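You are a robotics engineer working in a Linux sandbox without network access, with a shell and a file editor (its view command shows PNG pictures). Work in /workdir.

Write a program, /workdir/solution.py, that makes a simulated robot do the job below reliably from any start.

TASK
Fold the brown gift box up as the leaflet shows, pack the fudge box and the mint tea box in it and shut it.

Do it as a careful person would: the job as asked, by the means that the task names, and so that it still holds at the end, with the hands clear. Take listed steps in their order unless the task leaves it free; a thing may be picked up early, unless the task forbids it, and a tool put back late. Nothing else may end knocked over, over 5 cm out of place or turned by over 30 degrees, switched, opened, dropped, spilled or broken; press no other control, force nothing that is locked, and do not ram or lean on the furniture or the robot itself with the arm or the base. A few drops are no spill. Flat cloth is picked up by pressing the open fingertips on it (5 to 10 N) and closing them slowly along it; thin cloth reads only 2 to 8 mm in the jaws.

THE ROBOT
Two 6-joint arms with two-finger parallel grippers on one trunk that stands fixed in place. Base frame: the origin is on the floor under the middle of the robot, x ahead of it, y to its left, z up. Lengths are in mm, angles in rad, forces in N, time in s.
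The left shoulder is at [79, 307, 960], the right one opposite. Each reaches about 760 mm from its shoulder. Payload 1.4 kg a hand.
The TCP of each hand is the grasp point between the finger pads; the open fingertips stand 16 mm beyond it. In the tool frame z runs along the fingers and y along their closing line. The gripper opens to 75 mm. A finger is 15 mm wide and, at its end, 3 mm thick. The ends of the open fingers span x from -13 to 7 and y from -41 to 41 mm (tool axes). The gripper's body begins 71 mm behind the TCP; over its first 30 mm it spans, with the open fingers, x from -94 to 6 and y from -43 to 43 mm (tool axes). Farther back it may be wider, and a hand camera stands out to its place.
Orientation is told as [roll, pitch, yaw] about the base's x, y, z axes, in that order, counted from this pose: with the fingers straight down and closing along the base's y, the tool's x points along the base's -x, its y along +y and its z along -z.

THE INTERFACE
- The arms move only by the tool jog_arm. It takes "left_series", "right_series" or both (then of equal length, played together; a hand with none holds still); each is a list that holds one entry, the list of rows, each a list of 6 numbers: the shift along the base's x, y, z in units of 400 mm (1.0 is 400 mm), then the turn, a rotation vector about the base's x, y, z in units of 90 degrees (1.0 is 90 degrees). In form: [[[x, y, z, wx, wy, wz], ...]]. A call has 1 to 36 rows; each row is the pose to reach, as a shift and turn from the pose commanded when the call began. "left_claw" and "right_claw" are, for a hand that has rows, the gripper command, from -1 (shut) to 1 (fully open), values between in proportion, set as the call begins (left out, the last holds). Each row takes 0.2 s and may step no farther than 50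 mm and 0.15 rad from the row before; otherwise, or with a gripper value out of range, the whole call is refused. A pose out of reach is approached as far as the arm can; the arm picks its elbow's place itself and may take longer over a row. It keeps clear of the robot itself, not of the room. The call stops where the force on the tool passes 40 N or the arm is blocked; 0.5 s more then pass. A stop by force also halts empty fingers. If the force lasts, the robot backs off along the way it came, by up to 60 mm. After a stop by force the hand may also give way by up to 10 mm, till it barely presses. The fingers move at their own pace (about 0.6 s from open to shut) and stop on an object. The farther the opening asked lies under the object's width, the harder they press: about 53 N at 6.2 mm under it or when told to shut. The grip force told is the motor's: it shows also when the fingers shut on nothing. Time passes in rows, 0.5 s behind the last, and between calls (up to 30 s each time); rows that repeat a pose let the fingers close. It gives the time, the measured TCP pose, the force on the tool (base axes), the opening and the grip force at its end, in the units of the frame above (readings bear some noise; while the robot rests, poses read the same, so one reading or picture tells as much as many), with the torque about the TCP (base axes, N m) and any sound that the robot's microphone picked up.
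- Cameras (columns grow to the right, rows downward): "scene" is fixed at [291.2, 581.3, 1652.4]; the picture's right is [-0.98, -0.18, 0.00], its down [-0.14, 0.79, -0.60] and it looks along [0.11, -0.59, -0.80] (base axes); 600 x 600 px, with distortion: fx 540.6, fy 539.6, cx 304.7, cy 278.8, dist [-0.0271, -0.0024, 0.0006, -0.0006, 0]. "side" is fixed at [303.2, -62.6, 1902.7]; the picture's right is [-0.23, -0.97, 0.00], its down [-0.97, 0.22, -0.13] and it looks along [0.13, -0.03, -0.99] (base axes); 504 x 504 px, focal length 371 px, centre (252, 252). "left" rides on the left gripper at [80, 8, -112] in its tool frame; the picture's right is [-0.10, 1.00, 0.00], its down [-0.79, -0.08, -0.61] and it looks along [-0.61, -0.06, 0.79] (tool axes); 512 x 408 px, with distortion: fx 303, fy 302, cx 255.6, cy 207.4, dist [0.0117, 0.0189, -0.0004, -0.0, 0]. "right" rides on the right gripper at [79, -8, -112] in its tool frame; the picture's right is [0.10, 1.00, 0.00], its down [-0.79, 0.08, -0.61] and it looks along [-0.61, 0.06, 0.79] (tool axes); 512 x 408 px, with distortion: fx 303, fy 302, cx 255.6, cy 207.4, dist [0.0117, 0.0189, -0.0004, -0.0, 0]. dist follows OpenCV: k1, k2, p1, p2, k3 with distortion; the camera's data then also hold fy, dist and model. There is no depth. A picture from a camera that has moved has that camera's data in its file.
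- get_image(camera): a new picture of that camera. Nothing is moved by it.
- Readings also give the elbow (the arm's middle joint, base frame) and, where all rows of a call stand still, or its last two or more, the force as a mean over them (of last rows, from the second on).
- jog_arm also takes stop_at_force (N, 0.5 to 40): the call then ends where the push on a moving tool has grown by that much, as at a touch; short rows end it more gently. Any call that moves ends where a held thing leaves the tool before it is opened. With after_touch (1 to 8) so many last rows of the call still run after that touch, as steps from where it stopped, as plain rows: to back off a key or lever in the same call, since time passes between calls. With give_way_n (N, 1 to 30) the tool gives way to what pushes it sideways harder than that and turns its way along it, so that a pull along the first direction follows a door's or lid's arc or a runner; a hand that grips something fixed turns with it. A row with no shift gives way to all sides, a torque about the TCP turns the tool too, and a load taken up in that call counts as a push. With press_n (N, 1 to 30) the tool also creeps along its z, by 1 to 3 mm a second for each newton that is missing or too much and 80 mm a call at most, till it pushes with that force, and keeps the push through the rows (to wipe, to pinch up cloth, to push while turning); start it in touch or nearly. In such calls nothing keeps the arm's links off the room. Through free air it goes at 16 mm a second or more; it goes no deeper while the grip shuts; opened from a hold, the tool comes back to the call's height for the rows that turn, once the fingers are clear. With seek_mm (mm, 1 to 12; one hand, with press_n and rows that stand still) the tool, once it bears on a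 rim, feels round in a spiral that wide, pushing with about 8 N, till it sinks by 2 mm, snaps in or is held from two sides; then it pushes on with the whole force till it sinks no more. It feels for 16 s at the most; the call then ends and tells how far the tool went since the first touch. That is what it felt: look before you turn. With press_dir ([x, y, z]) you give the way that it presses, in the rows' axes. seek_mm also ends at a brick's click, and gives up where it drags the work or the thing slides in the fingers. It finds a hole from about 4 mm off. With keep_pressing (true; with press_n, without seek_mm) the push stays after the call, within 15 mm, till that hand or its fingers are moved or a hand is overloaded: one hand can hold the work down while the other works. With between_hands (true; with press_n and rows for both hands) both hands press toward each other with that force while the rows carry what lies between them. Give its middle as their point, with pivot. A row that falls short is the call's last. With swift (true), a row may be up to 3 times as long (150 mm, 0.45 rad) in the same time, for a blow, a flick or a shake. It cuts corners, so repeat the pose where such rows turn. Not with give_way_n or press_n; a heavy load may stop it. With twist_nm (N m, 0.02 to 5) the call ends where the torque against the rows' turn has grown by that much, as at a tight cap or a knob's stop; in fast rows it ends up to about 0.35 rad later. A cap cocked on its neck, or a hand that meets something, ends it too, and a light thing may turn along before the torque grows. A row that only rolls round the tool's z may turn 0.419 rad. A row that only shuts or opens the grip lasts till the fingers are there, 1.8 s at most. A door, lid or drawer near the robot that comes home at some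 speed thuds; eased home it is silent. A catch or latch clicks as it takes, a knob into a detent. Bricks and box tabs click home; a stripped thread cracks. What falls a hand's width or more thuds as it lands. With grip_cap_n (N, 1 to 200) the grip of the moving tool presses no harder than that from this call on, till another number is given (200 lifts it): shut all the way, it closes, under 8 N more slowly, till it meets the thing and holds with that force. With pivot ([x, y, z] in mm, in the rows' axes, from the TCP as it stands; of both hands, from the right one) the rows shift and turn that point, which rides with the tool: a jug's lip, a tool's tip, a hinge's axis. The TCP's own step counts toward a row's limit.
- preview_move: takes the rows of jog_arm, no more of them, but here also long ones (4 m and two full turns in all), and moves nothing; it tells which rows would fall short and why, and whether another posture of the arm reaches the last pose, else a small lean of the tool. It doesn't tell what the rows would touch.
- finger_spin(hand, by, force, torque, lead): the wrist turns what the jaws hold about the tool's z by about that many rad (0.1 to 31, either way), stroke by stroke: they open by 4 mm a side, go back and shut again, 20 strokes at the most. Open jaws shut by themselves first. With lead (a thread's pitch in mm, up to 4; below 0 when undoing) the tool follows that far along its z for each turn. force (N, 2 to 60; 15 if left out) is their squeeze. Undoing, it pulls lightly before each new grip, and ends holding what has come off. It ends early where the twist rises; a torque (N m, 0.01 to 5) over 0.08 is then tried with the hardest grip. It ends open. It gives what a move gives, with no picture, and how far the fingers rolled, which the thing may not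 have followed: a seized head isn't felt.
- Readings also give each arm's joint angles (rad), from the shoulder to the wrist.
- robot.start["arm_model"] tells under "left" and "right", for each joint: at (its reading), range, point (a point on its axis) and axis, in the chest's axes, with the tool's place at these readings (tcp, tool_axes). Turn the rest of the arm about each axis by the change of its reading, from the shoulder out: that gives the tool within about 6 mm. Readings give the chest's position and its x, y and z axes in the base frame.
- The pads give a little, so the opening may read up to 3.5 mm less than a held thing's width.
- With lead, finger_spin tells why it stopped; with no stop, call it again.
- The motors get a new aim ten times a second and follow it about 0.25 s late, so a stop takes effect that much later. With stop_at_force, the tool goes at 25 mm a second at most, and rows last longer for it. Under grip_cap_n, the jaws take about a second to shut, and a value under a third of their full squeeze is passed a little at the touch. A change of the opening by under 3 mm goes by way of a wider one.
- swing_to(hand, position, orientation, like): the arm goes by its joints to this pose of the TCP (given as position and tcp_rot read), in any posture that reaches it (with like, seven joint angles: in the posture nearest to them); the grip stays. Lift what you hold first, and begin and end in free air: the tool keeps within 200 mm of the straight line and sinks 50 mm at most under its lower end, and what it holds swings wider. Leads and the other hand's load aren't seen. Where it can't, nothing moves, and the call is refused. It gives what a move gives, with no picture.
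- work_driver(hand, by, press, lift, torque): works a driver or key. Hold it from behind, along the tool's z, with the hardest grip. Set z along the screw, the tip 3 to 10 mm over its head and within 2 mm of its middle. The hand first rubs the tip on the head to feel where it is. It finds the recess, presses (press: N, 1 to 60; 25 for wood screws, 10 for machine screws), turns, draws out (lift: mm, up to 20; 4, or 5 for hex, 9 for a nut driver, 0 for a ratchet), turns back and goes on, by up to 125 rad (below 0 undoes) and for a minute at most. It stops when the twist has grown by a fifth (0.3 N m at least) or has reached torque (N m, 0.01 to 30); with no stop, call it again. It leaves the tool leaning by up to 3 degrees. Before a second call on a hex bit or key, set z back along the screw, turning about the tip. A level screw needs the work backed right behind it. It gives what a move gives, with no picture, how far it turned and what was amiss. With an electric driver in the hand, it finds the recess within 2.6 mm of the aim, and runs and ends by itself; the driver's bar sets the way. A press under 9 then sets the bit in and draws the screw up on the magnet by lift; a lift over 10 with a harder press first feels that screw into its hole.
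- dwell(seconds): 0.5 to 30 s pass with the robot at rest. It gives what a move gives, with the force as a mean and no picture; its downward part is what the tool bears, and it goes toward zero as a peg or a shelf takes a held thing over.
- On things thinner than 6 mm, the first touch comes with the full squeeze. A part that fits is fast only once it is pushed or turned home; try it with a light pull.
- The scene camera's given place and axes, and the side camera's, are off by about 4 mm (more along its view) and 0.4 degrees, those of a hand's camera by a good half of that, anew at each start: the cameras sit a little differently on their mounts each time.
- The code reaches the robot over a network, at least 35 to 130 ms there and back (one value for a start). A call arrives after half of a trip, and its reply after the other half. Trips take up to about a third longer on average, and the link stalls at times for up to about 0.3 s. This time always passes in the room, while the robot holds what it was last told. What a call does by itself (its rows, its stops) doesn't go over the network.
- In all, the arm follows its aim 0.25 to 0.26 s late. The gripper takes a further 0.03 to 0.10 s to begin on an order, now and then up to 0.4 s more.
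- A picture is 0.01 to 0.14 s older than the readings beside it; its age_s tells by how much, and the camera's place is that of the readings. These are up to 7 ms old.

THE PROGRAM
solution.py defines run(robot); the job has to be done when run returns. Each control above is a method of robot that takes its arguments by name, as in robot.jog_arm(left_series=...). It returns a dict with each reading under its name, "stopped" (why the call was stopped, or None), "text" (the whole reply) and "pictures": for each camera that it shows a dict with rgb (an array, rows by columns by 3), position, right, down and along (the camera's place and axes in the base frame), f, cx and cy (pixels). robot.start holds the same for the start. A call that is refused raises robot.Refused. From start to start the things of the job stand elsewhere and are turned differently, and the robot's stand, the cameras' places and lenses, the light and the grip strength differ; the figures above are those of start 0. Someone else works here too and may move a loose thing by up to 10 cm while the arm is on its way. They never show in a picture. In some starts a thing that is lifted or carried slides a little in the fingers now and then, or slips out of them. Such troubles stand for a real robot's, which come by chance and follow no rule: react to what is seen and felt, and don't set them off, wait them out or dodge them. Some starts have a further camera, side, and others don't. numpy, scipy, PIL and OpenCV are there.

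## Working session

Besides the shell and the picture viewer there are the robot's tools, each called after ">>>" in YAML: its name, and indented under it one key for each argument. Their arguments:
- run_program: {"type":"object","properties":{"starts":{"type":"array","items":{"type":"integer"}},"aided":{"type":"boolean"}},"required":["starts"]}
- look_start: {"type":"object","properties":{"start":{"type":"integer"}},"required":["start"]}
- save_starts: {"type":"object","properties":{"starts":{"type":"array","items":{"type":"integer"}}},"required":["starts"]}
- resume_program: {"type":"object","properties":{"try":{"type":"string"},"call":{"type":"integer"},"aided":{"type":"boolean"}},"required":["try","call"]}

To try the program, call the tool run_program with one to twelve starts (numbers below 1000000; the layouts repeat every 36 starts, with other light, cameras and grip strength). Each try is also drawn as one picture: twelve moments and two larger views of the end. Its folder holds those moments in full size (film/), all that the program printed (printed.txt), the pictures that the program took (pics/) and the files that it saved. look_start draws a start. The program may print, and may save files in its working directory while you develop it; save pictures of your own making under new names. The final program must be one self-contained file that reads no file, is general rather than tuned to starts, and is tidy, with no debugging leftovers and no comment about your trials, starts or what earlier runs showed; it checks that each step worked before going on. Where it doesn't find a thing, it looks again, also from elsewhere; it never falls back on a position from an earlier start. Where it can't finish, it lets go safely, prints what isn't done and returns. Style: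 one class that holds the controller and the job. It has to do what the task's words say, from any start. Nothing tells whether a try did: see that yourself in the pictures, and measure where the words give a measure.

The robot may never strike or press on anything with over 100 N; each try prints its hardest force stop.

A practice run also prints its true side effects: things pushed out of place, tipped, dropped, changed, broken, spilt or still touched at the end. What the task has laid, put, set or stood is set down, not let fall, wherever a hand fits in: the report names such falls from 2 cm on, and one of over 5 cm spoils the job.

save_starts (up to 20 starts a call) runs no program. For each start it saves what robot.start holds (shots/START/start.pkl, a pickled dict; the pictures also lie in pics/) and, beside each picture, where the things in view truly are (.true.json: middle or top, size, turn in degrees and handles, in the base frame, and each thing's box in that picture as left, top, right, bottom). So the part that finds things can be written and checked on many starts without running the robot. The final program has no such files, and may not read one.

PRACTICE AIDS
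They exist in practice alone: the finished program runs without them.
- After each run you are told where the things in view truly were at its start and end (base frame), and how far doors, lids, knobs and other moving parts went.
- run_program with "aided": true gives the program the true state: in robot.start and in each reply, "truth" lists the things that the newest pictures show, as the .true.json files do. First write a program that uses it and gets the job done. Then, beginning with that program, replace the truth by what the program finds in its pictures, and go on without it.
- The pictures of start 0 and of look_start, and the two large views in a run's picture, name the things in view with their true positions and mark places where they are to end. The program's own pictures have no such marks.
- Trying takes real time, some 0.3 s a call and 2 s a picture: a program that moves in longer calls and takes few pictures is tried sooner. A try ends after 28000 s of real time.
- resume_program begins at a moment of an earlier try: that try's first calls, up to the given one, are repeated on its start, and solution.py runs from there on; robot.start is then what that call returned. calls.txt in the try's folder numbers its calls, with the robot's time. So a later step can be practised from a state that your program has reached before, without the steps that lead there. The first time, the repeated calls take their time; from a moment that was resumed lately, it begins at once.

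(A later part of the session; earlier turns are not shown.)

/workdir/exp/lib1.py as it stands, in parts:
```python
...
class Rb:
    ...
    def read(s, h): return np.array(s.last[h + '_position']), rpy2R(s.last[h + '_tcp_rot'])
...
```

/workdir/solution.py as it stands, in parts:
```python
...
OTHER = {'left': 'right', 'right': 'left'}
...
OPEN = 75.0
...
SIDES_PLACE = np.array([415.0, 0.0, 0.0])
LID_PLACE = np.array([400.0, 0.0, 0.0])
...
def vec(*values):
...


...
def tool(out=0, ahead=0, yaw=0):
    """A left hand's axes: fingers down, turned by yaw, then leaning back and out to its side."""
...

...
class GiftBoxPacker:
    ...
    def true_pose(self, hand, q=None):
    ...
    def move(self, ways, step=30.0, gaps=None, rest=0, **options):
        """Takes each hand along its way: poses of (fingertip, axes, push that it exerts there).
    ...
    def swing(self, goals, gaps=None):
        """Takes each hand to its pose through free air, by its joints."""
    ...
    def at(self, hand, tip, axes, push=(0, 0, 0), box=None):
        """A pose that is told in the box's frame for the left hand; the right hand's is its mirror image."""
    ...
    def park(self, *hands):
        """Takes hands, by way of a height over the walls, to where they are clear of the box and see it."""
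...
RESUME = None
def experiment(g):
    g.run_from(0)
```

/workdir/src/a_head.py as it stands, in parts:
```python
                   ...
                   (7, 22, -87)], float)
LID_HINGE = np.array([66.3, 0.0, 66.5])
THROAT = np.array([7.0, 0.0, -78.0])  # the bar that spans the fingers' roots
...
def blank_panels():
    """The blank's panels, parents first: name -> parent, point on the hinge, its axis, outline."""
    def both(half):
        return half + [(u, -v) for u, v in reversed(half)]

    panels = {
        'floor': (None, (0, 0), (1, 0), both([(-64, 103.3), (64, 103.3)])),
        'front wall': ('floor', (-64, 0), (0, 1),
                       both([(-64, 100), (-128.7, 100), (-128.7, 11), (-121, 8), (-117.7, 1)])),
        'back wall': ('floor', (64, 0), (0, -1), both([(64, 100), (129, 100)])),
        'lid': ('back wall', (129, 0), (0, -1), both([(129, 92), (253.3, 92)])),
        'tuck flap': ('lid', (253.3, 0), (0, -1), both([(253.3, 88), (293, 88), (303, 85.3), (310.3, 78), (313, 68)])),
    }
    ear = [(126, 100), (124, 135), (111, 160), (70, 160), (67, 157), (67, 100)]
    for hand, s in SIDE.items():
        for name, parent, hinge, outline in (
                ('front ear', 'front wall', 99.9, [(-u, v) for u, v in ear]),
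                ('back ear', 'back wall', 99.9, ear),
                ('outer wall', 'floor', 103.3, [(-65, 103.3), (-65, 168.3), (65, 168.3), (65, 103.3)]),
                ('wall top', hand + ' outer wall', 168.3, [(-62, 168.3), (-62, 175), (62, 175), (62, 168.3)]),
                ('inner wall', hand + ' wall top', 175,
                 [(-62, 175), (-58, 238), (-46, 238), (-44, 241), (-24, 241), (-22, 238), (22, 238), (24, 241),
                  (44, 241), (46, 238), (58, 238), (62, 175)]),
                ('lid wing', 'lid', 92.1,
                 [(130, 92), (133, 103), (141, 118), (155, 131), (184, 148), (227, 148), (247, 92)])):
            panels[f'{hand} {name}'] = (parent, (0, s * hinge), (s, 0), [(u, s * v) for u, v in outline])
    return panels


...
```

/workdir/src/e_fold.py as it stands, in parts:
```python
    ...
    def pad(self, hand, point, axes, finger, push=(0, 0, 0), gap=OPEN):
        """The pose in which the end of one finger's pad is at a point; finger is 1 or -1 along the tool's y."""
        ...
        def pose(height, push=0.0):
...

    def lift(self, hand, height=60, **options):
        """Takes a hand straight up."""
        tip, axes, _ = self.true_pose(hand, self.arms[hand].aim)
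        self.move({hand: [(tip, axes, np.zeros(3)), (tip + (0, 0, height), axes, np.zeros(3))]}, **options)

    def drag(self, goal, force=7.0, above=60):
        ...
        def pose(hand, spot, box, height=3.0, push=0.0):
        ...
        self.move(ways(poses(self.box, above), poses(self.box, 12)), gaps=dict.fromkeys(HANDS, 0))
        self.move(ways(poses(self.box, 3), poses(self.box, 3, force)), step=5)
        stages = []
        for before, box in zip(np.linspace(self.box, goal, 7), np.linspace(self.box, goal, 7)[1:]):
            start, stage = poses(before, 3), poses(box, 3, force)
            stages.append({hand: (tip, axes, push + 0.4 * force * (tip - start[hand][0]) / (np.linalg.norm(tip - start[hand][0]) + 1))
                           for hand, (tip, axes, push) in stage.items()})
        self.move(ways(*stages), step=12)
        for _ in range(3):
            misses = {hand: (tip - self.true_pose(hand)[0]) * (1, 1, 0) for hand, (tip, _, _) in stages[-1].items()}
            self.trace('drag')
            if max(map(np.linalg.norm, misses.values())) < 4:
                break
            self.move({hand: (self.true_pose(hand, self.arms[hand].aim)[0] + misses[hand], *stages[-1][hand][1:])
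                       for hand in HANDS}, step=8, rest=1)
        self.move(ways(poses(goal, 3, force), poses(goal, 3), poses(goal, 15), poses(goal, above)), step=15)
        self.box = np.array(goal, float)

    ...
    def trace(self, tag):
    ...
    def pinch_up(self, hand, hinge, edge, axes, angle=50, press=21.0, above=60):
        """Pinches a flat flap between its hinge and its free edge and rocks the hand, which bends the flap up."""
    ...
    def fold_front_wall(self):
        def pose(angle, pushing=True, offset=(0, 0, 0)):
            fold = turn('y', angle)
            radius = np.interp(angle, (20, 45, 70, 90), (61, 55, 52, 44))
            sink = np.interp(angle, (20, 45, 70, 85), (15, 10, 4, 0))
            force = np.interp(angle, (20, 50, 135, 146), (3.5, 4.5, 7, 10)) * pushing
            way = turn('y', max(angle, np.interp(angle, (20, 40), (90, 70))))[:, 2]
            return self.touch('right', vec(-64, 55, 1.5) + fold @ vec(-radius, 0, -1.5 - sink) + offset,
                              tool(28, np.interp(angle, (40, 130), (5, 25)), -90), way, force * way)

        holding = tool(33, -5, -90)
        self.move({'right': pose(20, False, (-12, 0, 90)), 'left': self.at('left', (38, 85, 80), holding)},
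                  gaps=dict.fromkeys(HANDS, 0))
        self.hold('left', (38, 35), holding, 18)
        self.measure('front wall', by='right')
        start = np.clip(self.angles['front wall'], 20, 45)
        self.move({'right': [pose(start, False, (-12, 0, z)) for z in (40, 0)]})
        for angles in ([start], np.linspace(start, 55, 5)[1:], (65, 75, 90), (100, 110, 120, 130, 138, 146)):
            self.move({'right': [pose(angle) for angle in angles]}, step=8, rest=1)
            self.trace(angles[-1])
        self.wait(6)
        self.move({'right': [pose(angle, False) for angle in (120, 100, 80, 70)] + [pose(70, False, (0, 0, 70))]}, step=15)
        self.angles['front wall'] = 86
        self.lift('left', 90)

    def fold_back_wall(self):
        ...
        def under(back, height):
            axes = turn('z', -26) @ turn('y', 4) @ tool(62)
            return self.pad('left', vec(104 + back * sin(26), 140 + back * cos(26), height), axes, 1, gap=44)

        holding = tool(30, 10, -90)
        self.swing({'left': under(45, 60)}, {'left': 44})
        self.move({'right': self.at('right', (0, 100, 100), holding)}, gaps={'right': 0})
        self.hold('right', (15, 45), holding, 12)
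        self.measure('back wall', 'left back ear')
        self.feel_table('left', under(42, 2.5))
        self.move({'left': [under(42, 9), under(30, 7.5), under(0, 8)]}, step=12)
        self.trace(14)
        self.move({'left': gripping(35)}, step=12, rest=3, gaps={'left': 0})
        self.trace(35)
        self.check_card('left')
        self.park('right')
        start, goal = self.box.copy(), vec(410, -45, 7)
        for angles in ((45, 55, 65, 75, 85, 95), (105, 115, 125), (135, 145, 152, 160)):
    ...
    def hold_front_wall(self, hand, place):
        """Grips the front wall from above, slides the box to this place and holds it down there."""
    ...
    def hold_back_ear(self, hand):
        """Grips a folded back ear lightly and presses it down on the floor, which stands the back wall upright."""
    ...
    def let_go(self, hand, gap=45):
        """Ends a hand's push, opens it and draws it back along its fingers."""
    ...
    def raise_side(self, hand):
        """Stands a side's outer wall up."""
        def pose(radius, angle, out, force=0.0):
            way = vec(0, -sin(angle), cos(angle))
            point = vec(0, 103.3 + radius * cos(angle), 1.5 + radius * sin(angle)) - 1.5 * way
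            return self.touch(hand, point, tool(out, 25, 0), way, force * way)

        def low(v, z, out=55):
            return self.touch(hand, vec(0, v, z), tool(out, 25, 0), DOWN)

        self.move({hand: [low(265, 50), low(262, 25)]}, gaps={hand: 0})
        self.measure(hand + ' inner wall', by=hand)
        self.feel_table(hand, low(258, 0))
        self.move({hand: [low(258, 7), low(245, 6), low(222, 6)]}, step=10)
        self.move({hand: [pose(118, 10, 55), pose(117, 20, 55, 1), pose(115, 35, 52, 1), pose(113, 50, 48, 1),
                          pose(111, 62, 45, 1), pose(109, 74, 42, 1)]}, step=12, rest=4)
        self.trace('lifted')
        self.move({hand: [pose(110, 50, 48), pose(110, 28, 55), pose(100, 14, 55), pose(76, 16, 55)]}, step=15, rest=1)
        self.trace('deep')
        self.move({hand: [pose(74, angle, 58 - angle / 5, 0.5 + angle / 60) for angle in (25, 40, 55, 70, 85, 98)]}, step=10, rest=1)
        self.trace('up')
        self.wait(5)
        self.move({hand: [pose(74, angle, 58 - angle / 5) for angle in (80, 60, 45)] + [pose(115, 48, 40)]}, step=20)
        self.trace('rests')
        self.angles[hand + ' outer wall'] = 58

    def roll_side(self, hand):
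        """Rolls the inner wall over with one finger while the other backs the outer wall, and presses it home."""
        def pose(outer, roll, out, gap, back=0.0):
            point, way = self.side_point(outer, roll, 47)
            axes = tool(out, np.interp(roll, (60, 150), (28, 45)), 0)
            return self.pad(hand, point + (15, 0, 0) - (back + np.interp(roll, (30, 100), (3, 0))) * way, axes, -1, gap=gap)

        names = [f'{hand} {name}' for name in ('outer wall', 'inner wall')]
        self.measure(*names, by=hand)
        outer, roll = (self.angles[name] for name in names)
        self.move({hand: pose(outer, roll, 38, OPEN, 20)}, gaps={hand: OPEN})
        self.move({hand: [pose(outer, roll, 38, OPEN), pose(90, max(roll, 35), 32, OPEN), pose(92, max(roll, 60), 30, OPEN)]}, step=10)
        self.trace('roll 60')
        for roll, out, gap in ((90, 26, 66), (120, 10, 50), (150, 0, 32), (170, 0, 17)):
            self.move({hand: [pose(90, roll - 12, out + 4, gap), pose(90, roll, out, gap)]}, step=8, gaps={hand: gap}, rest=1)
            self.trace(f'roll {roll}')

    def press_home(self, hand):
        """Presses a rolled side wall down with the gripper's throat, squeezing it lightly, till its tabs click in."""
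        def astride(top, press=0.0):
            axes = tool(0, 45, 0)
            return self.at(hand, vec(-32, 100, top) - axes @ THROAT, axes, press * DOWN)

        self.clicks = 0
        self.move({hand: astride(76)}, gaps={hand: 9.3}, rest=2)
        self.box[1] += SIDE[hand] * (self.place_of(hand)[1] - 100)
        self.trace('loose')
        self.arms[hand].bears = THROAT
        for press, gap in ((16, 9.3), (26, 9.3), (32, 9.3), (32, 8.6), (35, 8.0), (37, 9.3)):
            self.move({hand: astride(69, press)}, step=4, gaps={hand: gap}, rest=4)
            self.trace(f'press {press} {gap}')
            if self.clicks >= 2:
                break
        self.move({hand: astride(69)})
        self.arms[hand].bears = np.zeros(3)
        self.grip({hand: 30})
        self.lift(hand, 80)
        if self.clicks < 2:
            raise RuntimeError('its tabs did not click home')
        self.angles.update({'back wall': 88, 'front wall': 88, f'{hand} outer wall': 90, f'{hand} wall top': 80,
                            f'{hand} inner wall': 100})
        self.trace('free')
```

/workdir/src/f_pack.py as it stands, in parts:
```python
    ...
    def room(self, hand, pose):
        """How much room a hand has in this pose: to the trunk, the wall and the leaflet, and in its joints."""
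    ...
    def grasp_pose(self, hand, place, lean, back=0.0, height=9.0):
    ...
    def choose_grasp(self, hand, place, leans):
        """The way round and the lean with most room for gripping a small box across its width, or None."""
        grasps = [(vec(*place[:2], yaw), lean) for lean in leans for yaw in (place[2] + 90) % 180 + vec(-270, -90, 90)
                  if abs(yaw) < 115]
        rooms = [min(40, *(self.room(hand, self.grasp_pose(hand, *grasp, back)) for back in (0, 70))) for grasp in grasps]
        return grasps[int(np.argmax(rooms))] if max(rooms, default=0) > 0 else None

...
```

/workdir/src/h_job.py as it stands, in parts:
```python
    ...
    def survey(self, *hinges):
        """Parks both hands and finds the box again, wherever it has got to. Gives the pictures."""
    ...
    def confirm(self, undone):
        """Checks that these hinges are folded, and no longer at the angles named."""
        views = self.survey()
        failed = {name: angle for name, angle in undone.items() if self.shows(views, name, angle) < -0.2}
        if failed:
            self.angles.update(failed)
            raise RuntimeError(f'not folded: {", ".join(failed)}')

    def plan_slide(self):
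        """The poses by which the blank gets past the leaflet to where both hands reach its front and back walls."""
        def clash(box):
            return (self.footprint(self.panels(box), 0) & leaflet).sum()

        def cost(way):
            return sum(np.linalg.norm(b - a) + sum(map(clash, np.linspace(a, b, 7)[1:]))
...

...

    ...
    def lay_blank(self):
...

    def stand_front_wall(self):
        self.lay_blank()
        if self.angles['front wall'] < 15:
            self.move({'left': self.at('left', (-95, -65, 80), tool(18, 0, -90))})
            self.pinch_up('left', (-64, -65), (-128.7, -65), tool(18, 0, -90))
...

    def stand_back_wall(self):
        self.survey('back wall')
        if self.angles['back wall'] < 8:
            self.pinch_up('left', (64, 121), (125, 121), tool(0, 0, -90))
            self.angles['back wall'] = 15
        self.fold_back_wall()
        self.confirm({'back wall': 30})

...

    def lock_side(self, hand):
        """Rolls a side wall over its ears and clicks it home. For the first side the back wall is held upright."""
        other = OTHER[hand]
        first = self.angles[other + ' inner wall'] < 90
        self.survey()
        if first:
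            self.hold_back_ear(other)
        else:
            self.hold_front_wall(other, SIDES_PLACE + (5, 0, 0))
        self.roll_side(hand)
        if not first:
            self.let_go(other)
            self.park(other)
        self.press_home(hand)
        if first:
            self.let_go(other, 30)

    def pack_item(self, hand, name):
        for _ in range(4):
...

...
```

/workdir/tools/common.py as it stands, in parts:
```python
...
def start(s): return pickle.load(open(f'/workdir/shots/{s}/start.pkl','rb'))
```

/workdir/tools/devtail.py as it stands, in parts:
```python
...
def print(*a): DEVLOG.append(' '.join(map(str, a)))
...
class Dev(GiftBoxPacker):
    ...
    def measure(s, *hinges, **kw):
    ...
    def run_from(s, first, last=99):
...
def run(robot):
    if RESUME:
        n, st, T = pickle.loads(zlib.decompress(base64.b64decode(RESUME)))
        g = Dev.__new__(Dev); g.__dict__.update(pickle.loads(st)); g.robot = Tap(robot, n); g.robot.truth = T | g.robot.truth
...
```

```bash
cd /workdir && cp -r src /tmp/src_056 && cat > tools/build.py <<'EOF'
"""build.py EXPERIMENT [RUN_DIR_PREFIX MARK]... -> solution.py (dev)"""
import sys,glob,pickle,zlib,base64,os
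src=''.join(open(f).read() for f in sorted(glob.glob('/workdir/src/[a-y]_*.py')))
res={}
for run,mark in zip(sys.argv[2::2],sys.argv[3::2]):
    d=f'/workdir/runs/{run}'
    if not os.path.isdir(d): d=sorted(glob.glob(d+'*'))[0]
    m=pickle.load(open(d+'/log.pkl','rb'))['marks'][mark]
    t=pickle.loads(m[1])['reading']['time_s']
    res[t]=base64.b64encode(zlib.compress(pickle.dumps(m))).decode(); print('resume',d.split('/')[-1],'call',m[0],'t',t)
out=src+open('/workdir/tools/devtail.py').read()+f'\nRESUME = {res!r}\n'+open(f'/workdir/exp/{sys.argv[1]}.py').read()
compile(out,'s','exec'); open('/workdir/solution.py','w').write(out)
EOF
python3 - <<'EOF'
import re
p='/workdir/tools/devtail.py'; s=open(p).read()
s=s.replace("base64.b64decode(RESUME)","base64.b64decode(RESUME[min(RESUME, key=lambda t: abs(t - robot.start['time_s']))])")
open(p,'w').write(s)
open('/workdir/exp/on.py','w').write("def experiment(g):\n    g.run_from(g.index + 1 if hasattr(g, 'index') and 0 else g.index)\n")

p='/workdir/src/e_fold.py'; s=open(p).read()
old=s[s.index("        names = [f'{hand} {name}' for name in ('outer wall', 'inner wall')]"):s.index("    def press_home")]
new='''        def backing(v, z, out):
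            return self.pad(hand, vec(15, v, z), tool(out, 36, 0), 1)

        if self.angles[hand + ' inner wall'] < 50:
            self.move({hand: pose(50, 21, 38, OPEN, 20)}, gaps={hand: OPEN})
            self.move({hand: [pose(50, 21, 38, OPEN), pose(90, 35, 32, OPEN), pose(92, 60, 30, OPEN)]}, step=10)
            stages = [(90, 26, 66)]
        else:
            self.move({hand: backing(185, 60, 45)}, gaps={hand: OPEN})
            self.move({hand: [backing(150, 32, 45), backing(125, 40, 35), backing(107, 48, 25)]}, step=10)
            stages = []
        self.trace('roll 60')
        for roll, out, gap in stages + [(120, 10, 50), (150, 0, 32), (170, 0, 17)]:
            self.move({hand: [pose(90, roll - 12, out + 4, gap), pose(90, roll, out, gap)]}, step=8, gaps={hand: gap}, rest=1)
            self.trace(f'roll {roll}')
            if np.linalg.norm(self.true_pose(hand)[0] - pose(90, roll, out, gap)[0]) > 24:
                raise RuntimeError('the side wall does not roll over')
            self.angles.update({hand + ' wall top': 0.2 * roll, hand + ' inner wall': 0.45 * roll})

'''
s=s.replace(old,new)
s=s.replace("        self.angles[hand + ' outer wall'] = 58","        self.angles[hand + ' outer wall'] = 50")
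open(p,'w').write(s)

p='/workdir/src/h_job.py'; s=open(p).read()
old=s[s.index("    def lock_side"):s.index("    def pack_item")]
new='''    def lock_side(self, hand):
        """Rolls a side wall over its ears and clicks it home. For the first side the back wall is held upright."""
        other = OTHER[hand]
        if self.angles[other + ' inner wall'] < 90:
            self.place_box(other, SIDES_PLACE)
            self.hold_back_ear(other)
        else:
            self.survey()
            self.hold_front_wall(other, SIDES_PLACE + (5, 0, 0))
        self.roll_side(hand)
        self.let_go(other, 35)
        self.park(other)
        self.press_home(hand)

'''
s=s.replace(old,new)
s=s.replace('''    def plan_slide(self):''','''    def place_box(self, hand, place):
        """Finds the box, and slides it by its front wall if it stands far from this place."""
        self.survey()
        if (np.abs(self.box - place) > (14, 20, 6)).any():
            self.hold_front_wall(hand, place)
            self.let_go(hand)
            self.survey()

    def plan_slide(self):''')
s=s.replace('''        self.survey()
        self.move({hand: self.at(hand, (0, 205, 90), tool(0, 25, 0))})''','''        self.place_box(OTHER[hand], LID_PLACE)
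        self.move({hand: self.at(hand, (0, 205, 90), tool(0, 25, 0))})''')
s=s.replace('''        self.survey()
        if np.abs(self.box - LID_PLACE).max() > 12:
            self.hold_front_wall(OTHER[hand], LID_PLACE)
            self.let_go(OTHER[hand])
            self.survey()
        self.hold_lid''','''        self.place_box(OTHER[hand], LID_PLACE)
        self.hold_lid''')
open(p,'w').write(s)

p='/workdir/src/f_pack.py'; s=open(p).read()
s=s.replace('''        for _ in range(3):
            self.move({hand: [self.grasp_pose(hand, place, lean, 70, 70), self.grasp_pose(hand, place, lean, 70)]},
                      gaps={hand: OPEN}, rest=1)
''','''        self.swing({hand: self.grasp_pose(hand, place, lean, 70, 45)}, {hand: OPEN})
        for _ in range(3):
            self.move({hand: self.grasp_pose(hand, place, lean, 70)}, rest=1)
''')
s=s.replace("rooms = [min(40, *(self.room(hand, self.grasp_pose(hand, *grasp, back)) for back in (0, 70))) for grasp in grasps]",
"rooms = [min(40, *(self.room(hand, self.grasp_pose(hand, *grasp, *off)) for off in ((0, 9), (70, 9), (70, 45))))\n                 for grasp in grasps]")
open(p,'w').write(s)
EOF
cat > exp/on.py <<'EOF'
def experiment(g):
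    g.run_from(g.index)
EOF
grep -n "index" tools/devtail.py | cut -c1-160; for s in 0 3 6 9 14 22 28; do echo $s; cut -c1-900 runs/056_start$s/printed.txt | sed 's/the arms stopped: stopped in//g'; done
```

```text
54:                SUMMARY.append(f'[{s.index} #{s.robot.n} {where}: {str(e)[:90]}]'); s.say('FAIL ' + where); s.fails += 1
57:        s.index = [st[0] for st in s.steps()].index(what); s.mark(str(s.index)); print('   ', what, s.items_true())
0
[2 #119 fold_front_wall<stand_front_wall:  row 9 (left hand): the arm was blocked (hand on something out] [2 #155 fold_front_wall<stand_front_wall:  row 5 (left hand): the force on the tool passed its limit at ] [2 #193 fold_front_wall<stand_front_wall:  row 9 (left hand): the force on the tool passed its limit at ] GAVE UP
3
[1 #45 pick<store<make_room: the left arm cannot reach [384. 479. 928.]] [1 #51 pick<store<make_room: the left arm cannot reach [383. 480. 928.]] [1 #57 pick<store<make_room: the left arm cannot reach [383. 479. 928.]] GAVE UP
6
[2 #143 fold_front_wall<stand_front_wall:  row 4 (left hand): the force on the tool passed its limit at ] [9 #374 press_home<lock_side:  row 3 (right hand): the held thing left the tool; the command] [9 #402 roll_side<lock_side:  row 1 (right hand): the force on the tool passed its limit at] [9 #446 press_home<lock_side: its tabs did not click home] GAVE UP
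9
[2 #352 confirm<stand_front_wall: not folded: front wall] [2 #363 pick<store<make_room: the arms stopped: out of reach] [2 #476 survey<confirm<stand_front_wall: the gift box is not to be seen] GAVE UP
14
[2 #113 fold_front_wall<stand_front_wall:  row 4 (left hand): the force on the tool passed its limit at ] [2 #150 fold_front_wall<stand_front_wall:  row 4 (left hand): the force on the tool passed its limit at ] [2 #187 fold_front_wall<stand_front_wall:  row 5 (left hand): the force on the tool passed its limit at ] GAVE UP
22
[2 #109 fold_front_wall<stand_front_wall:  row 4 (left hand): the force on the tool passed its limit at ] [2 #145 fold_front_wall<stand_front_wall:  row 4 (left hand): the force on the tool passed its limit at ] [2 #182 fold_front_wall<stand_front_wall:  row 5 (left hand): the force on the tool passed its limit at ] GAVE UP
28
[2 #155 fold_front_wall<stand_front_wall:  row 6 (left hand): the force on the tool passed its limit at ] [5 #300 pinch_up<start_side: the arms stopped: out of reach] [5 #319 pinch_up<start_side: the arms stopped: out of reach] [5 #338 pinch_up<start_side: the arms stopped: out of reach] GAVE UP
```

```bash
cd /workdir && K='bawa|frwa|^li|ear|ea$' python3 tools/seg.py 056 '2' 'EST|pinch|rock|FAIL|NOTE|SHOWS' 150 9 | head -60; K='Rou|Rwa|Rin|bawa' python3 tools/seg.py 056 '9' 'EST|roll|loose|press|free|FAIL|NOTE|ear' 150 6 | head -22
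```

```text
-- 9
#251 EST 0.96 [365.5 39.4 23.2] d[0. 0.1 -0.1] | box[360, 43, 742]23/0
#269 EST 0.96 [365.3 39.9 23.2] d[-0.2 0.5 0. ] | box[360, 43, 742]23/0
#287 EST 0.95 [365.2 39.7 23.2] d[-0.1 -0.2 -0. ] | box[360, 43, 742]23/0
#305 EST 0.95 [365.4 39.8 23.2] d[0.2 0.1 0. ] | box[360, 43, 742]23/0
#311 EST 0.84 [365.2 39.6 23.2] d[-0.2 -0.2 0. ] | box[360, 43, 742]23/0
#313 pinched L[-101 -60 5] e[-4 5 3] a1 F[0 -1 23] g67.8 | box[358, 42, 742]23/0
#314 rocked L[-88 -61 31] e[-6 4 2] a3 F[-4 -2 25] g60.9 | frwa=48 box[359, 43, 741]23/0
#320 EST 0.89 [364.2 38.8 23.1] d[-1. -0.8 -0.1] | frwa=19 box[359, 43, 742]23/0
#322 pinched L[93 121 1] e[0 0 -1] a0 F[0 0 18] g68.0 | frwa=19 box[360, 43, 742]23/0
#323 rocked L[73 120 18] e[-6 -1 -10] a3 F[1 -1 18] g40.0 | bawa=7 frwa=19 Lbaea=2 li=-2 box[358, 42, 742]23/0
#329 EST 0.51 [362.6 36.3 22.5] d[-1.6 -2.6 -0.6] | bawa=7 frwa=19 Lbaea=2 li=-2 box[358, 42, 742]23/0
#331 pinched L[97 123 0] e[4 2 -1] a1 F[1 0 18] g64.1 | bawa=7 frwa=19 Lbaea=2 li=-2 box[359, 44, 742]22/0
#332 rocked L[80 121 24] e[2 0 -3] a2 F[5 0 24] g57.4 | bawa=53 frwa=19 Lbaea=10 li=-2 box[348, 41, 743]20/1
#340 EST 0.51 [353.7 37.2 20.1] d[-8.9 0.9 -2.4] frwa=21 | bawa=13 frwa=19 Lbaea=4 li=-2 box[348, 41, 741]20/0
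#352 EST 0.73 [368.8 38. 23.1] d[15.1 0.9 3. ] | bawa=16 frwa=8 Lbaea=4 box[363, 41, 742]23/0
#352 SHOWS front wall -0.83 true 8.3
#352 FAIL confirm<stand_front_wall L[214 236 233] e[68 -76 43] a19 F[-2 0 -2] g0.0 R[-209 330 153] e[-83 8 -37] a18 F[-1 -1 -1] g0.0 | bawa=16 frwa=8 
#362 EST 0.88 [369.4 37.1 22.9] d[0.5 -0.9 -0.3] | bawa=16 frwa=8 Lbaea=4 box[363, 41, 742]23/0
#363 NOTE ["right hand out of reach, approached as far as the arm can: row 16 (row 16: the arm would meet the robot's body; short by 16.0 mm and 0.0 r
#363 FAIL pick<store<make_room L[206 239 231] e[0 0 0] a0 F[0 0 1] g75.0 R[-249 392 50] e[0 0 0] a0 F[-1 0 1] g74.9 | bawa=16 frwa=8 Lbaea=4 box[363, 
#379 EST 0.91 [369.1 37.6 23.1] d[-0.2 0.5 0.3] | bawa=16 frwa=8 Lbaea=4 box[363, 41, 742]23/0
#397 EST 0.92 [369. 37.1 23.1] d[-0.1 -0.5 0. ] | bawa=16 frwa=8 Lbaea=4 box[363, 41, 742]23/0
#415 EST 0.91 [369.1 36.8 23.1] d[0.1 -0.3 -0.1] | bawa=16 frwa=8 Lbaea=4 box[363, 41, 742]23/0
#433 EST 0.91 [369. 37.1 23.1] d[-0.1 0.3 0. ] | bawa=16 frwa=8 Lbaea=4 box[363, 41, 742]23/0
#439 EST 0.81 [368.2 38. 23. ] d[-0.8 0.9 -0.1] | bawa=16 frwa=8 Lbaea=4 box[363, 41, 742]23/0
#441 pinched L[-101 -60 5] e[-4 5 4] a1 F[-1 0 23] g66.4 | bawa=16 frwa=8 Lbaea=4 box[361, 40, 742]23/0
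#442 rocked L[-89 -61 30] e[-7 4 3] a3 F[-4 -1 25] g61.1 | bawa=16 frwa=57 Lbaea=4 box[361, 40, 741]23/0
#450 EST 0.71 [366.8 37.1 22.6] d[-1.4 -0.8 -0.4] frwa=26 | bawa=16 frwa=24 Lbaea=4 box[361, 40, 741]23/0
#462 EST 0.15 [390.1 41.2 29.8] d[23.3 4.1 7.2] | bawa=16 frwa=85 Lbaea=4 Lfrea=-10 Rfrea=-10 box[364, 42, 759]23/15
#466 EST 0.12 [396.6 43.4 31.9] d[29.7 6.3 9.2] | bawa=16 frwa=85 Lbaea=4 Lfrea=-10 Rfrea=-10 box[364, 42, 759]23/15
#471 EST 0.19 [371. 38.5 24.5] d[4.2 1.3 1.9] | bawa=16 frwa=85 Lbaea=4 Lfrea=-10 Rfrea=-10 box[364, 42, 759]23/15
#476 EST 0.12 [396. 43.3 31.7] d[29.2 6.2 9. ] | bawa=16 frwa=85 Lbaea=4 Lfrea=-10 Rfrea=-10 box[364, 42, 759]23/15
#476 FAIL survey<confirm<stand_front_wall L[39 270 261] e[-1 2 2] a1 F[1 0 2] g75.0 R[-193 286 262] e[-1 0 2] a1 F[1 1 0] g74.6 | bawa=16 frwa=85 Lbae
-- 6
#358 EST 0.58 [418.7 2.6 0.9] d[0.1 0.2 -0.1] | bawa=69 Rinwa=20 Rouwa=50 box[413, -6, 741]1/0
#361 ear gripped L[32 98 52] e[1 -2 0] a1 F[1 -1 0] g2.2 | bawa=70 Rinwa=20 Rouwa=50 box[413, -5, 742]-1/0
#362 ear held L[15 97 40] e[0 -3 3] a1 F[-2 0 16] g2.2 | bawa=86 Rinwa=20 Rouwa=50 box[410, -5, 742]0/0
#366 EST 0.13 [396.2 15.9 -5.1] d[-22.5 13.3 -6. ] Rouwa=86 Rinwa=-4 | bawa=86 Rinwa=20 Rouwa=50 box[410, -5, 742]0/0
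#368 roll 60 R[15 85 89] e[0 -6 10] a2 F[-4 2 6] g74.9 | bawa=87 Rinwa=20 Rouwa=88 box[410, -5, 741]0/0
#369 roll 90 R[25 81 84] e[10 -3 24] a3 F[-9 7 16] g65.6 | bawa=87 Rinwa=20 Rouwa=90 box[417, -2, 741]2/0
#370 row 6 (right hand): force at 40 N 
#371 roll 120 R[29 84 67] e[14 1 21] a4 F[-2 5 13] g49.8 | bawa=87 Rinwa=24 Rouwa=90 box[420, 0, 741]3/0
#372 roll 150 R[30 92 64] e[15 1 32] a4 F[-7 4 18] g32.7 | bawa=87 Rinwa=27 Rouwa=90 Rwato=4 box[420, 0, 741]3/0
#373 roll 170 R[32 98 66] e[17 1 41] a7 F[-12 8 23] g19.6 | bawa=87 Rinwa=16 Rouwa=90 Rwato=5 box[420, 0, 741]2/0
#374 row 3 (right hand): the held thing left the tool
#374 FAIL press_home<lock_side L[41 96 40] e[0 0 0] a0 F[0 2 2] g2.3 R[46 105 70] e[0 0 0] a0 F[-2 2 2] g12.4 | bawa=87 Rinwa=11 Rouwa=89 box[430, 0, 
#390 EST 0.35 [426.3 47.2 -8.7] d[30.1 31.3 -3.6] | bawa=81 Rinwa=21 Rouwa=50 box[423, 36, 741]-8/0
#393 ear gripped L[33 97 51] e[2 -3 -2] a1 F[0 0 0] g2.0 | bawa=76 Rinwa=21 Rouwa=50 box[425, 36, 742]-10/0
#394 ear held L[13 96 38] e[-2 -4 1] a2 F[-2 1 17] g2.0 | bawa=91 Rinwa=21 Rouwa=50 box[421, 35, 742]-7/0
#398 EST 0.11 [402.4 60.4 -14.2] d[-23.8 13.2 -5.5] Rouwa=104 Rinwa=-18 | bawa=91 Rinwa=21 Rouwa=50 box[421, 35, 742]-7/0
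#400 roll 60 R[13 83 96] e[-2 -8 17] a3 F[-6 7 13] g74.8 | bawa=91 Rinwa=20 Rouwa=90 Rwato=2 box[421, 35, 741]-7/0
#401 roll 90 R[26 77 92] e[11 -7 32] a4 F[-8 9 19] g65.3 | bawa=91 Rinwa=20 Rouwa=91 Rwato=9 box[431, 41, 741]-4/0
#402 row 1 (right hand): force at 40 N 
#402 FAIL roll_side<lock_side L[37 101 41] e[0 0 0] a0 F[0 2 3] g2.0 R[30 78 93] e[0 0 0] a0 F[-1 2 0] g60.8 | bawa=91 Rinwa=15 Rouwa=90 Rwato=2 box[4
#418 EST 0.19 [433.4 102.6 -14.1] d[31. 42.2 0.1] | bawa=82 Rinwa=16 Rouwa=51 box[438, 84, 741]-11/0
```

```bash
cd /workdir && K='bawa|frwa|^li|ea$' python3 tools/seg.py 056 '3' '^==|EST|felt|^#\d+ (14|35|95) ' 170 | cut -c1-170; sed -n 1,200p runs/056_start9/dev.txt | grep -E '^#3(4[0-9]|5[0-1]) ' | cut -c1-200
```

```text
-- 1
== 3 call 161 bawa=16 frwa=86 Lfrea=-11 Rfrea=-11 box[373, 43, 758]23/15
#166 EST 0.50 [367.6 36.8 23.4] d[-3.6 -12.9 0.9] bawa=-1 | bawa=16 frwa=86 Lfrea=-11 Rfrea=-11 box[373, 43, 758]23/15
#171 EST 0.43 [368.3 36.3 23.4] d[0.7 -0.5 0. ] | bawa=16 frwa=86 Lfrea=-11 Rfrea=-11 box[373, 43, 758]23/15
#183 EST 0.78 [364.6 39.7 21.3] d[-3.7 3.4 -2.1] bawa=16 Lbaea=1 | bawa=17 frwa=85 Lbaea=2 Lfrea=-11 Rfrea=-11 box[368, 45, 741]21/0
#184 felt 1.0 L[120 168 22] e[1 0 1] a0 F[1 0 7] g43.3 | bawa=17 frwa=85 Lbaea=2 Lfrea=-11 Rfrea=-11 box[368, 45, 741]21/0
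#185 14 L[95 133 24] e[-6 2 -3] a2 F[4 0 -2] g43.3 | bawa=17 frwa=85 Lbaea=2 Lfrea=-11 Rfrea=-11 box[368, 45, 741]21/0
#186 35 L[85 138 26] e[-10 -1 -5] a3 F[3 -1 0] g2.1 | bawa=33 frwa=85 Lbaea=7 Lfrea=-11 Rfrea=-11 box[365, 45, 741]23/0
#188 95 L[48 141 40] e[-12 1 -3] a5 F[2 0 1] g1.9 | bawa=88 frwa=84 Lbaea=-2 Lfrea=-11 Rfrea=-11 box[380, 4, 749]17/3
#199 EST 0.52 [390.2 12.1 -1.7] d[0.2 12.1 -1.7] | bawa=83 frwa=84 Lfrea=-11 Rbaea=-8 Rfrea=-11 box[390, 18, 741]-2/0
-- 5
== 3 call 268 bawa=16 frwa=85 Lfrea=-10 Rfrea=-10 box[371, 48, 759]24/15
#273 EST 0.71 [367.8 38.2 23.1] d[-2. -2. -0.5] bawa=-0 | bawa=16 frwa=85 Lfrea=-10 Rfrea=-10 box[371, 48, 759]24/15
#278 EST 0.69 [367.7 39.1 23. ] d[-0.1 0.9 -0.2] | bawa=16 frwa=85 Lfrea=-10 Rfrea=-10 box[371, 48, 759]24/15
#290 EST 0.76 [364.9 39.8 21.8] d[-2.8 0.6 -1.2] bawa=16 Lbaea=1 | bawa=17 frwa=85 Lbaea=2 Lfrea=-10 Rfrea=-10 box[367, 48, 741]22/0
#291 felt 1.3 L[119 169 22] e[0 1 1] a0 F[-4 0 8] g43.6 | bawa=17 frwa=85 Lbaea=2 Lfrea=-10 Rfrea=-10 box[367, 48, 741]22/0
#292 14 L[96 132 23] e[-5 2 -5] a1 F[3 1 -2] g43.9 | bawa=17 frwa=85 Lbaea=2 Lfrea=-10 Rfrea=-10 box[367, 48, 741]22/0
#293 35 L[86 139 25] e[-9 -1 -5] a3 F[-2 -2 0] g2.1 | bawa=34 frwa=85 Lbaea=6 Lfrea=-10 Rfrea=-10 box[364, 48, 741]25/0
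#295 95 L[49 140 43] e[-12 0 -1] a4 F[0 1 0] g2.1 | bawa=89 frwa=84 Lfrea=-10 Rfrea=-10 box[372, 9, 752]15/4
#306 EST 0.56 [388. 9.7 -1.5] d[-2. 9.7 -1.5] | bawa=83 frwa=84 Lfrea=-10 Rbaea=-8 Rfrea=-10 box[389, 18, 741]-1/0
-- 6
== 3 call 202 bawa=16 frwa=84 Lbaea=2 Lfrea=-9 Rfrea=-9 box[364, 32, 759]23/15
#207 EST 0.62 [365.6 41.1 22.8] d[-11.4 -6.5 1.6] bawa=-0 | bawa=16 frwa=84 Lbaea=2 Lfrea=-9 Rfrea=-9 box[364, 32, 759]23/15
#212 EST 0.57 [366.1 39. 22.8] d[0.6 -2.2 -0. ] | bawa=16 frwa=84 Lbaea=2 Lfrea=-9 Rfrea=-9 box[364, 32, 759]23/15
#224 EST 0.79 [361.6 41.2 21.2] d[-4.5 2.2 -1.7] bawa=15 Lbaea=3 | bawa=16 frwa=84 Lbaea=3 Lfrea=-9 Rfrea=-9 box[358, 31, 741]22/0
#225 felt 1.8 L[120 169 22] e[1 1 2] a0 F[1 1 7] g43.6 | bawa=16 frwa=84 Lbaea=3 Lfrea=-9 Rfrea=-9 box[358, 31, 741]22/0
#226 14 L[96 133 25] e[-5 3 -3] a1 F[3 0 -2] g43.9 | bawa=16 frwa=84 Lbaea=4 Lfrea=-9 Rfrea=-9 box[358, 31, 741]22/0
#227 35 L[86 139 26] e[-9 -1 -4] a3 F[0 -2 0] g2.1 | bawa=34 frwa=84 Lbaea=8 Lfrea=-9 Rfrea=-9 box[356, 31, 741]24/0
#229 95 L[49 142 40] e[-12 2 -3] a4 F[2 0 0] g2.4 | bawa=88 frwa=84 Lbaea=-4 Lfrea=-9 Rfrea=-9 box[376, -11, 750]19/4
#240 EST 0.56 [388.9 9.7 -0.8] d[-1.1 9.7 -0.8] | bawa=83 frwa=84 Lfrea=-9 Rbaea=-7 Rfrea=-9 box[385, 0, 741]-1/0
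-- 15
== 3 call 153 bawa=14 frwa=86 Lbaea=2 Lfrea=-12 Rfrea=-12 box[354, 48, 750]20/7
#158 EST 0.71 [357.5 44.6 19.7] d[0.7 1.4 0.2] bawa=4 | bawa=14 frwa=86 Lbaea=2 Lfrea=-12 Rfrea=-12 box[354, 48, 750]20/7
#163 EST 0.69 [357.4 41.4 19.9] d[-0.1 -3.2 0.1] | bawa=14 frwa=86 Lbaea=2 Lfrea=-12 Rfrea=-12 box[354, 48, 750]20/7
#175 EST 0.76 [354.1 43.3 18.6] d[-3.3 1.9 -1.3] bawa=16 Lbaea=3 | bawa=16 frwa=85 Lbaea=3 Lfrea=-12 Rfrea=-12 box[350, 48, 741]19/0
#176 felt 2.0 L[119 169 22] e[0 1 2] a0 F[-1 2 6] g43.7 | bawa=16 frwa=85 Lbaea=3 Lfrea=-12 Rfrea=-12 box[350, 48, 741]19/0
#177 14 L[96 132 24] e[-5 2 -4] a1 F[4 0 -1] g43.6 | bawa=16 frwa=85 Lbaea=3 Lfrea=-12 Rfrea=-12 box[350, 48, 741]19/0
#179 35 L[88 137 25] e[-7 -3 -5] a6 F[0 -2 -1] g2.1 | bawa=31 frwa=85 Lbaea=9 Lfrea=-12 Rfrea=-12 box[348, 48, 741]21/0
#181 95 L[46 139 42] e[-14 -1 -1] a8 F[1 0 1] g2.1 | bawa=85 frwa=85 Lbaea=6 Lfrea=-12 Rfrea=-12 box[352, 10, 747]9/3
#194 EST 0.59 [396.4 4.1 3. ] d[6.4 4.1 3. ] | bawa=83 frwa=85 Lfrea=-12 Rbaea=-7 Rfrea=-12 box[393, 11, 742]3/0
-- 23
== 3 call 244 bawa=14 frwa=86 Lbaea=4 Lfrea=-11 Rfrea=-11 box[367, 36, 756]23/13
#249 EST 0.61 [366.2 38.1 23.4] d[-7.3 -4.7 0.5] bawa=-1 | bawa=14 frwa=86 Lbaea=4 Lfrea=-11 Rfrea=-11 box[367, 36, 756]23/13
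#254 EST 0.63 [366.9 37.3 23.3] d[0.7 -0.8 -0. ] | bawa=14 frwa=86 Lbaea=4 Lfrea=-11 Rfrea=-11 box[367, 36, 756]23/13
#266 EST 0.85 [362.6 40.5 21.3] d[-4.3 3.2 -2.1] bawa=15 Lbaea=5 | bawa=16 frwa=85 Lbaea=5 Lfrea=-11 Rfrea=-11 box[363, 37, 741]21/0
#267 felt 0.4 L[120 168 22] e[1 1 0] a0 F[-2 0 6] g43.1 | bawa=16 frwa=85 Lbaea=5 Lfrea=-11 Rfrea=-11 box[363, 37, 741]21/0
#268 14 L[95 133 24] e[-6 3 -3] a1 F[3 0 -2] g44.0 | bawa=16 frwa=85 Lbaea=5 Lfrea=-11 Rfrea=-11 box[363, 37, 741]21/0
#269 35 L[84 139 25] e[-11 -1 -5] a3 F[-1 -2 0] g1.9 | bawa=33 frwa=85 Lbaea=7 Lfrea=-11 Rfrea=-11 box[360, 37, 741]23/0
#271 95 L[47 140 40] e[-14 0 -4] a5 F[1 0 0] g1.8 | bawa=88 frwa=85 Lbaea=-4 Lfrea=-11 Rfrea=-11 box[376, -6, 750]18/4
#282 EST 0.48 [388.9 9.6 -1.5] d[-1.1 9.6 -1.5] | bawa=83 frwa=85 Lfrea=-12 Rbaea=-8 Rfrea=-11 box[388, 7, 741]-2/0
-- 28
== 3 call 208 bawa=17 frwa=83 Lbaea=8 Lfrea=-2 Rfrea=-2 box[371, 65, 759]31/16
#213 EST 0.43 [374.8 71.4 30.6] d[-0.3 0.4 0. ] bawa=-5 | bawa=17 frwa=83 Lbaea=8 Lfrea=-2 Rfrea=-2 box[371, 65, 759]31/16
#218 EST 0.40 [377. 71. 30.3] d[2.2 -0.3 -0.3] | bawa=17 frwa=83 Lbaea=8 Lfrea=-2 Rfrea=-2 box[371, 65, 759]31/16
#227 EST 0.43 [378.5 73.1 29.1] d[1.5 2.1 -1.2] | bawa=16 frwa=80 Lbaea=5 Lfrea=-2 Rfrea=-2 box[373, 68, 759]30/16
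#236 EST 0.44 [379.5 77.2 27.2] d[1. 4.1 -1.8] | bawa=16 frwa=79 Lbaea=5 Lfrea=-2 Rfrea=-2 box[373, 73, 759]28/16
#245 EST 0.47 [377. 77.9 27.1] d[-2.5 0.7 -0.1] | bawa=14 frwa=79 Lbaea=5 Lfrea=-2 Rfrea=-2 box[373, 73, 757]28/14
#257 EST 0.81 [370.5 75.9 26.7] d[-6.5 -2. -0.4] bawa=17 Lbaea=5 | bawa=18 frwa=79 Lbaea=5 Lfrea=-2 Rfrea=-2 box[372, 74, 741]27/0
#258 felt 1.3 L[120 170 22] e[1 2 1] a1 F[0 1 7] g43.4 | bawa=18 frwa=79 Lbaea=5 Lfrea=-2 Rfrea=-2 box[372, 74, 741]27/0
#259 14 L[96 133 26] e[-5 3 -2] a2 F[4 0 -1] g43.9 | bawa=18 frwa=79 Lbaea=5 Lfrea=-2 Rfrea=-2 box[372, 74, 741]27/0
#260 35 L[84 139 25] e[-12 -1 -5] a4 F[0 -3 0] g2.0 | bawa=33 frwa=79 Lbaea=7 Lfrea=-2 Rfrea=-2 box[368, 73, 741]29/0
#262 95 L[48 141 42] e[-13 1 -1] a4 F[-1 1 1] g2.1 R[-92 267 196] e[0 -2 6] a1 F[1 -1 0] g0.1 | bawa=89 frwa=79 Lbaea=-2 Lfrea=-2 Rfrea=-2 box[379, 14, 752]19/4
#273 EST 0.60 [388.1 10.3 -2.2] d[-1.9 10.3 -2.2] | bawa=83 frwa=79 Lfrea=-2 Rbaea=-7 Rfrea=-2 box[390, 8, 741]-2/0
-- 31
== 3 call 188 bawa=15 frwa=84 Lbaea=2 Lfrea=-8 Rfrea=-8 box[364, 42, 757]24/14
#193 EST 0.56 [373.1 42.5 24.1] d[0.3 -0.7 0.1] bawa=-2 | bawa=15 frwa=84 Lbaea=2 Lfrea=-8 Rfrea=-8 box[364, 42, 757]24/14
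#198 EST 0.45 [369.1 39.1 23.8] d[-4. -3.4 -0.3] | bawa=15 frwa=84 Lbaea=2 Lfrea=-8 Rfrea=-8 box[364, 42, 757]24/14
#210 EST 0.82 [366.6 41.9 22.9] d[-2.5 2.8 -0.9] bawa=16 Lbaea=2 | bawa=17 frwa=84 Lbaea=2 Lfrea=-8 Rfrea=-8 box[360, 43, 741]23/0
#211 felt 1.9 L[120 169 22] e[1 1 2] a0 F[0 1 7] g43.0 | bawa=17 frwa=84 Lbaea=2 Lfrea=-8 Rfrea=-8 box[360, 43, 741]23/0
#212 14 L[95 133 24] e[-5 3 -3] a1 F[3 1 -1] g43.5 | bawa=17 frwa=84 Lbaea=2 Lfrea=-8 Rfrea=-8 box[360, 43, 741]23/0
#213 35 L[85 139 27] e[-10 -1 -3] a3 F[0 -1 -1] g1.9 | bawa=33 frwa=84 Lbaea=7 Lfrea=-8 Rfrea=-8 box[357, 43, 741]26/0
#215 95 L[48 140 42] e[-12 0 -2] a5 F[0 0 0] g2.1 | bawa=88 frwa=84 Lbaea=-4 Lfrea=-8 Rfrea=-8 box[374, -1, 749]19/4
#226 EST 0.60 [402.9 1.2 5.6] d[12.9 1.2 5.6] | bawa=83 frwa=83 Lbaea=-2 Lfrea=-8 Rbaea=-7 Rfrea=-8 box[395, 3, 741]6/0
#340 EST 0.51 [353.7  37.2  20.1] d[-8.9  0.9 -2.4] frwa=21 | bawa=13 frwa=19 Lbaea=4 li=-2 box[348, 41, 741]20/0
#342 50 R[-118   57   33] e[-5 -1 -2] a1 F[-6  0 -1] g0.0 | bawa=13 frwa=39 Lbaea=4 li=-2 box[349, 41, 741]20/0
#343 90 R[-109   60   34] e[-41   5 -11] a9 F[-11   3   8] g0.0 | bawa=14 frwa=40 Lbaea=4 box[352, 42, 741]22/0
#344 146 R[-103   62    6] e[-73  12 -23] a17 F[-6  2 15] g0.0 | bawa=15 Lbaea=4 box[359, 45, 742]24/0
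```

```bash
cd /workdir && python3 - <<'EOF'
def sub(p,*pairs):
    p='/workdir/src/'+p; s=open(p).read()
    for a,b in zip(pairs[::2],pairs[1::2]):
        assert s.count(a)==1,(s.count(a),a); s=s.replace(a,b)
    open(p,'w').write(s)
open('/workdir/tools/sub.py','w').write('''def sub(p,*pairs):
    p='/workdir/src/'+p; s=open(p).read()
    for a,b in zip(pairs[::2],pairs[1::2]):
        assert s.count(a)==1,(s.count(a),a); s=s.replace(a,b)
    open(p,'w').write(s)
def between(p,a,b,new):
    p='/workdir/src/'+p; s=open(p).read(); i=s.index(a); j=s.index(b,i) if b else len(s)
    open(p,'w').write(s[:i]+new+s[j:])
''')
sub('a_head.py',"'floor': (None, (0, 0), (1, 0),","'floor': (None, (64, 0), (0, 1),")
sub('e_fold.py','''    def lift(self, hand''','''    def check_way(self, hand, limit, trouble):
        """Checks that a fingertip has followed its way."""
        if np.linalg.norm(self.true_pose(hand)[0] - self.true_pose(hand, self.arms[hand].aim)[0]) > limit:
            raise RuntimeError(trouble)

    def lift(self, hand''',
'''            if np.linalg.norm(self.true_pose(hand)[0] - pose(90, roll, out, gap)[0]) > 24:
                raise RuntimeError('the side wall does not roll over')
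''','''            self.check_way(hand, 24, 'the side wall does not roll over')
''',
'''            self.trace(angles[-1])
''','''            self.trace(angles[-1])
            self.check_way('right', 28, 'the front wall does not give way')
''',
'''        self.angles['front wall'] = 86
        self.lift('left', 90)''','''        self.lift('left', 90)
        self.angles.update({'front wall': 86, 'floor': ROCKED})''',
'''        self.measure('back wall', 'left back ear')
''','''        self.angles['floor'] = 0
        self.measure('back wall', 'left back ear')
''')
sub('a_head.py',"LID_HINGE =","ROCKED = 14.0  # how far the flat lid's weight tips the floor while only the front wall stands\nLID_HINGE =")
sub('h_job.py','''    def stand_front_wall(self):
        self.lay_blank()
''','''    def stand_front_wall(self):
        self.angles['floor'] = 0
        self.lay_blank()
''','''        self.survey('back wall')
        if self.angles['back wall'] < 8:
            self.pinch_up('left', (64, 121), (125, 121), tool(0, 0, -90))
            self.angles['back wall'] = 15
        self.fold_back_wall()''','''        self.angles['floor'] = ROCKED
        self.survey()
        self.fold_back_wall()''')
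EOF
python3 tools/build.py all && timeout 500 python3 /tmp/d4.py 3 2>&1 | grep -vE '^#|EST' | cut -c1-170 | tail -30
```

```text
== fold in the right lid wing 579.3000000000001
call 253 grip<hold_lid : l.f+/tufl, l.f-/tufl
call 254 hold_lid<turn_wing : l.f+/tufl, l.f-/tufl
call 255 sweep<fold_wing : l.f+/tufl, l.f-/tufl
call 256 sweep<fold_wing : l.f+/tufl, l.f-/tufl, r.f+/Rliwi
call 257 sweep<fold_wing : l.f+/tufl, l.f-/tufl, r.f-/Rliwi
call 258 sweep<fold_wing : l.f+/tufl, l.f-/tufl
call 259 park<turn_wing : l.f+/tufl, l.f-/tufl
call 260 let_go<turn_wing : l.f+/tufl, l.f-/tufl
== bend the tuck flap 613.7
call 267 grip<hold_lid : l.f+/tufl, l.f-/tufl
call 268 hold_lid<turn_flap : l.f+/tufl, l.f-/tufl
call 269 bend_flap<turn_flap : l.f+/tufl, l.f-/tufl
call 271 let_go<bend_flap : l.f+/tufl, l.f-/tufl
== shut the lid 638.0
call 277 tuck_in<shut_lid : l.f-/tufl
call 278 tuck_in<shut_lid : l.f-/tufl
call 279 tuck_in<shut_lid : l.f-/tufl
call 280 tuck_in<shut_lid : l.f+/li, l.f+/tufl, l.f-/tufl
call 281 tuck_in<shut_lid : l.f+/li, l.f+/tufl, l.f-/tufl
call 282 tuck_in<shut_lid : l.f+/li, l.f+/tufl, l.f-/tufl
call 283 tuck_in<shut_lid : l.f+/li, l.f+/tufl
call 284 tuck_in<shut_lid : l.f+/li, l.f+/tufl
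call 285 tuck_in<shut_lid : l.f+/li
call 286 tuck_in<shut_lid : l.f+/li
call 288 tuck_in<shut_lid : arms 27 f+/f+/aim, r.f+/li, r.f-/li
call 289 tuck_in<shut_lid : arms 26 f+/f+/aim
call 290 tuck_in<shut_lid : r.f+/li, r.f-/li, r.f+/Rliwi, r.f-/Rliwi
call 291 tuck_in<shut_lid : r.f+/li, r.f+/Rliwi, r.f-/li, r.f-/Rliwi
682.1
```

```bash
cd /workdir && python3 tools/build.py all
```

```text
(no output)
```

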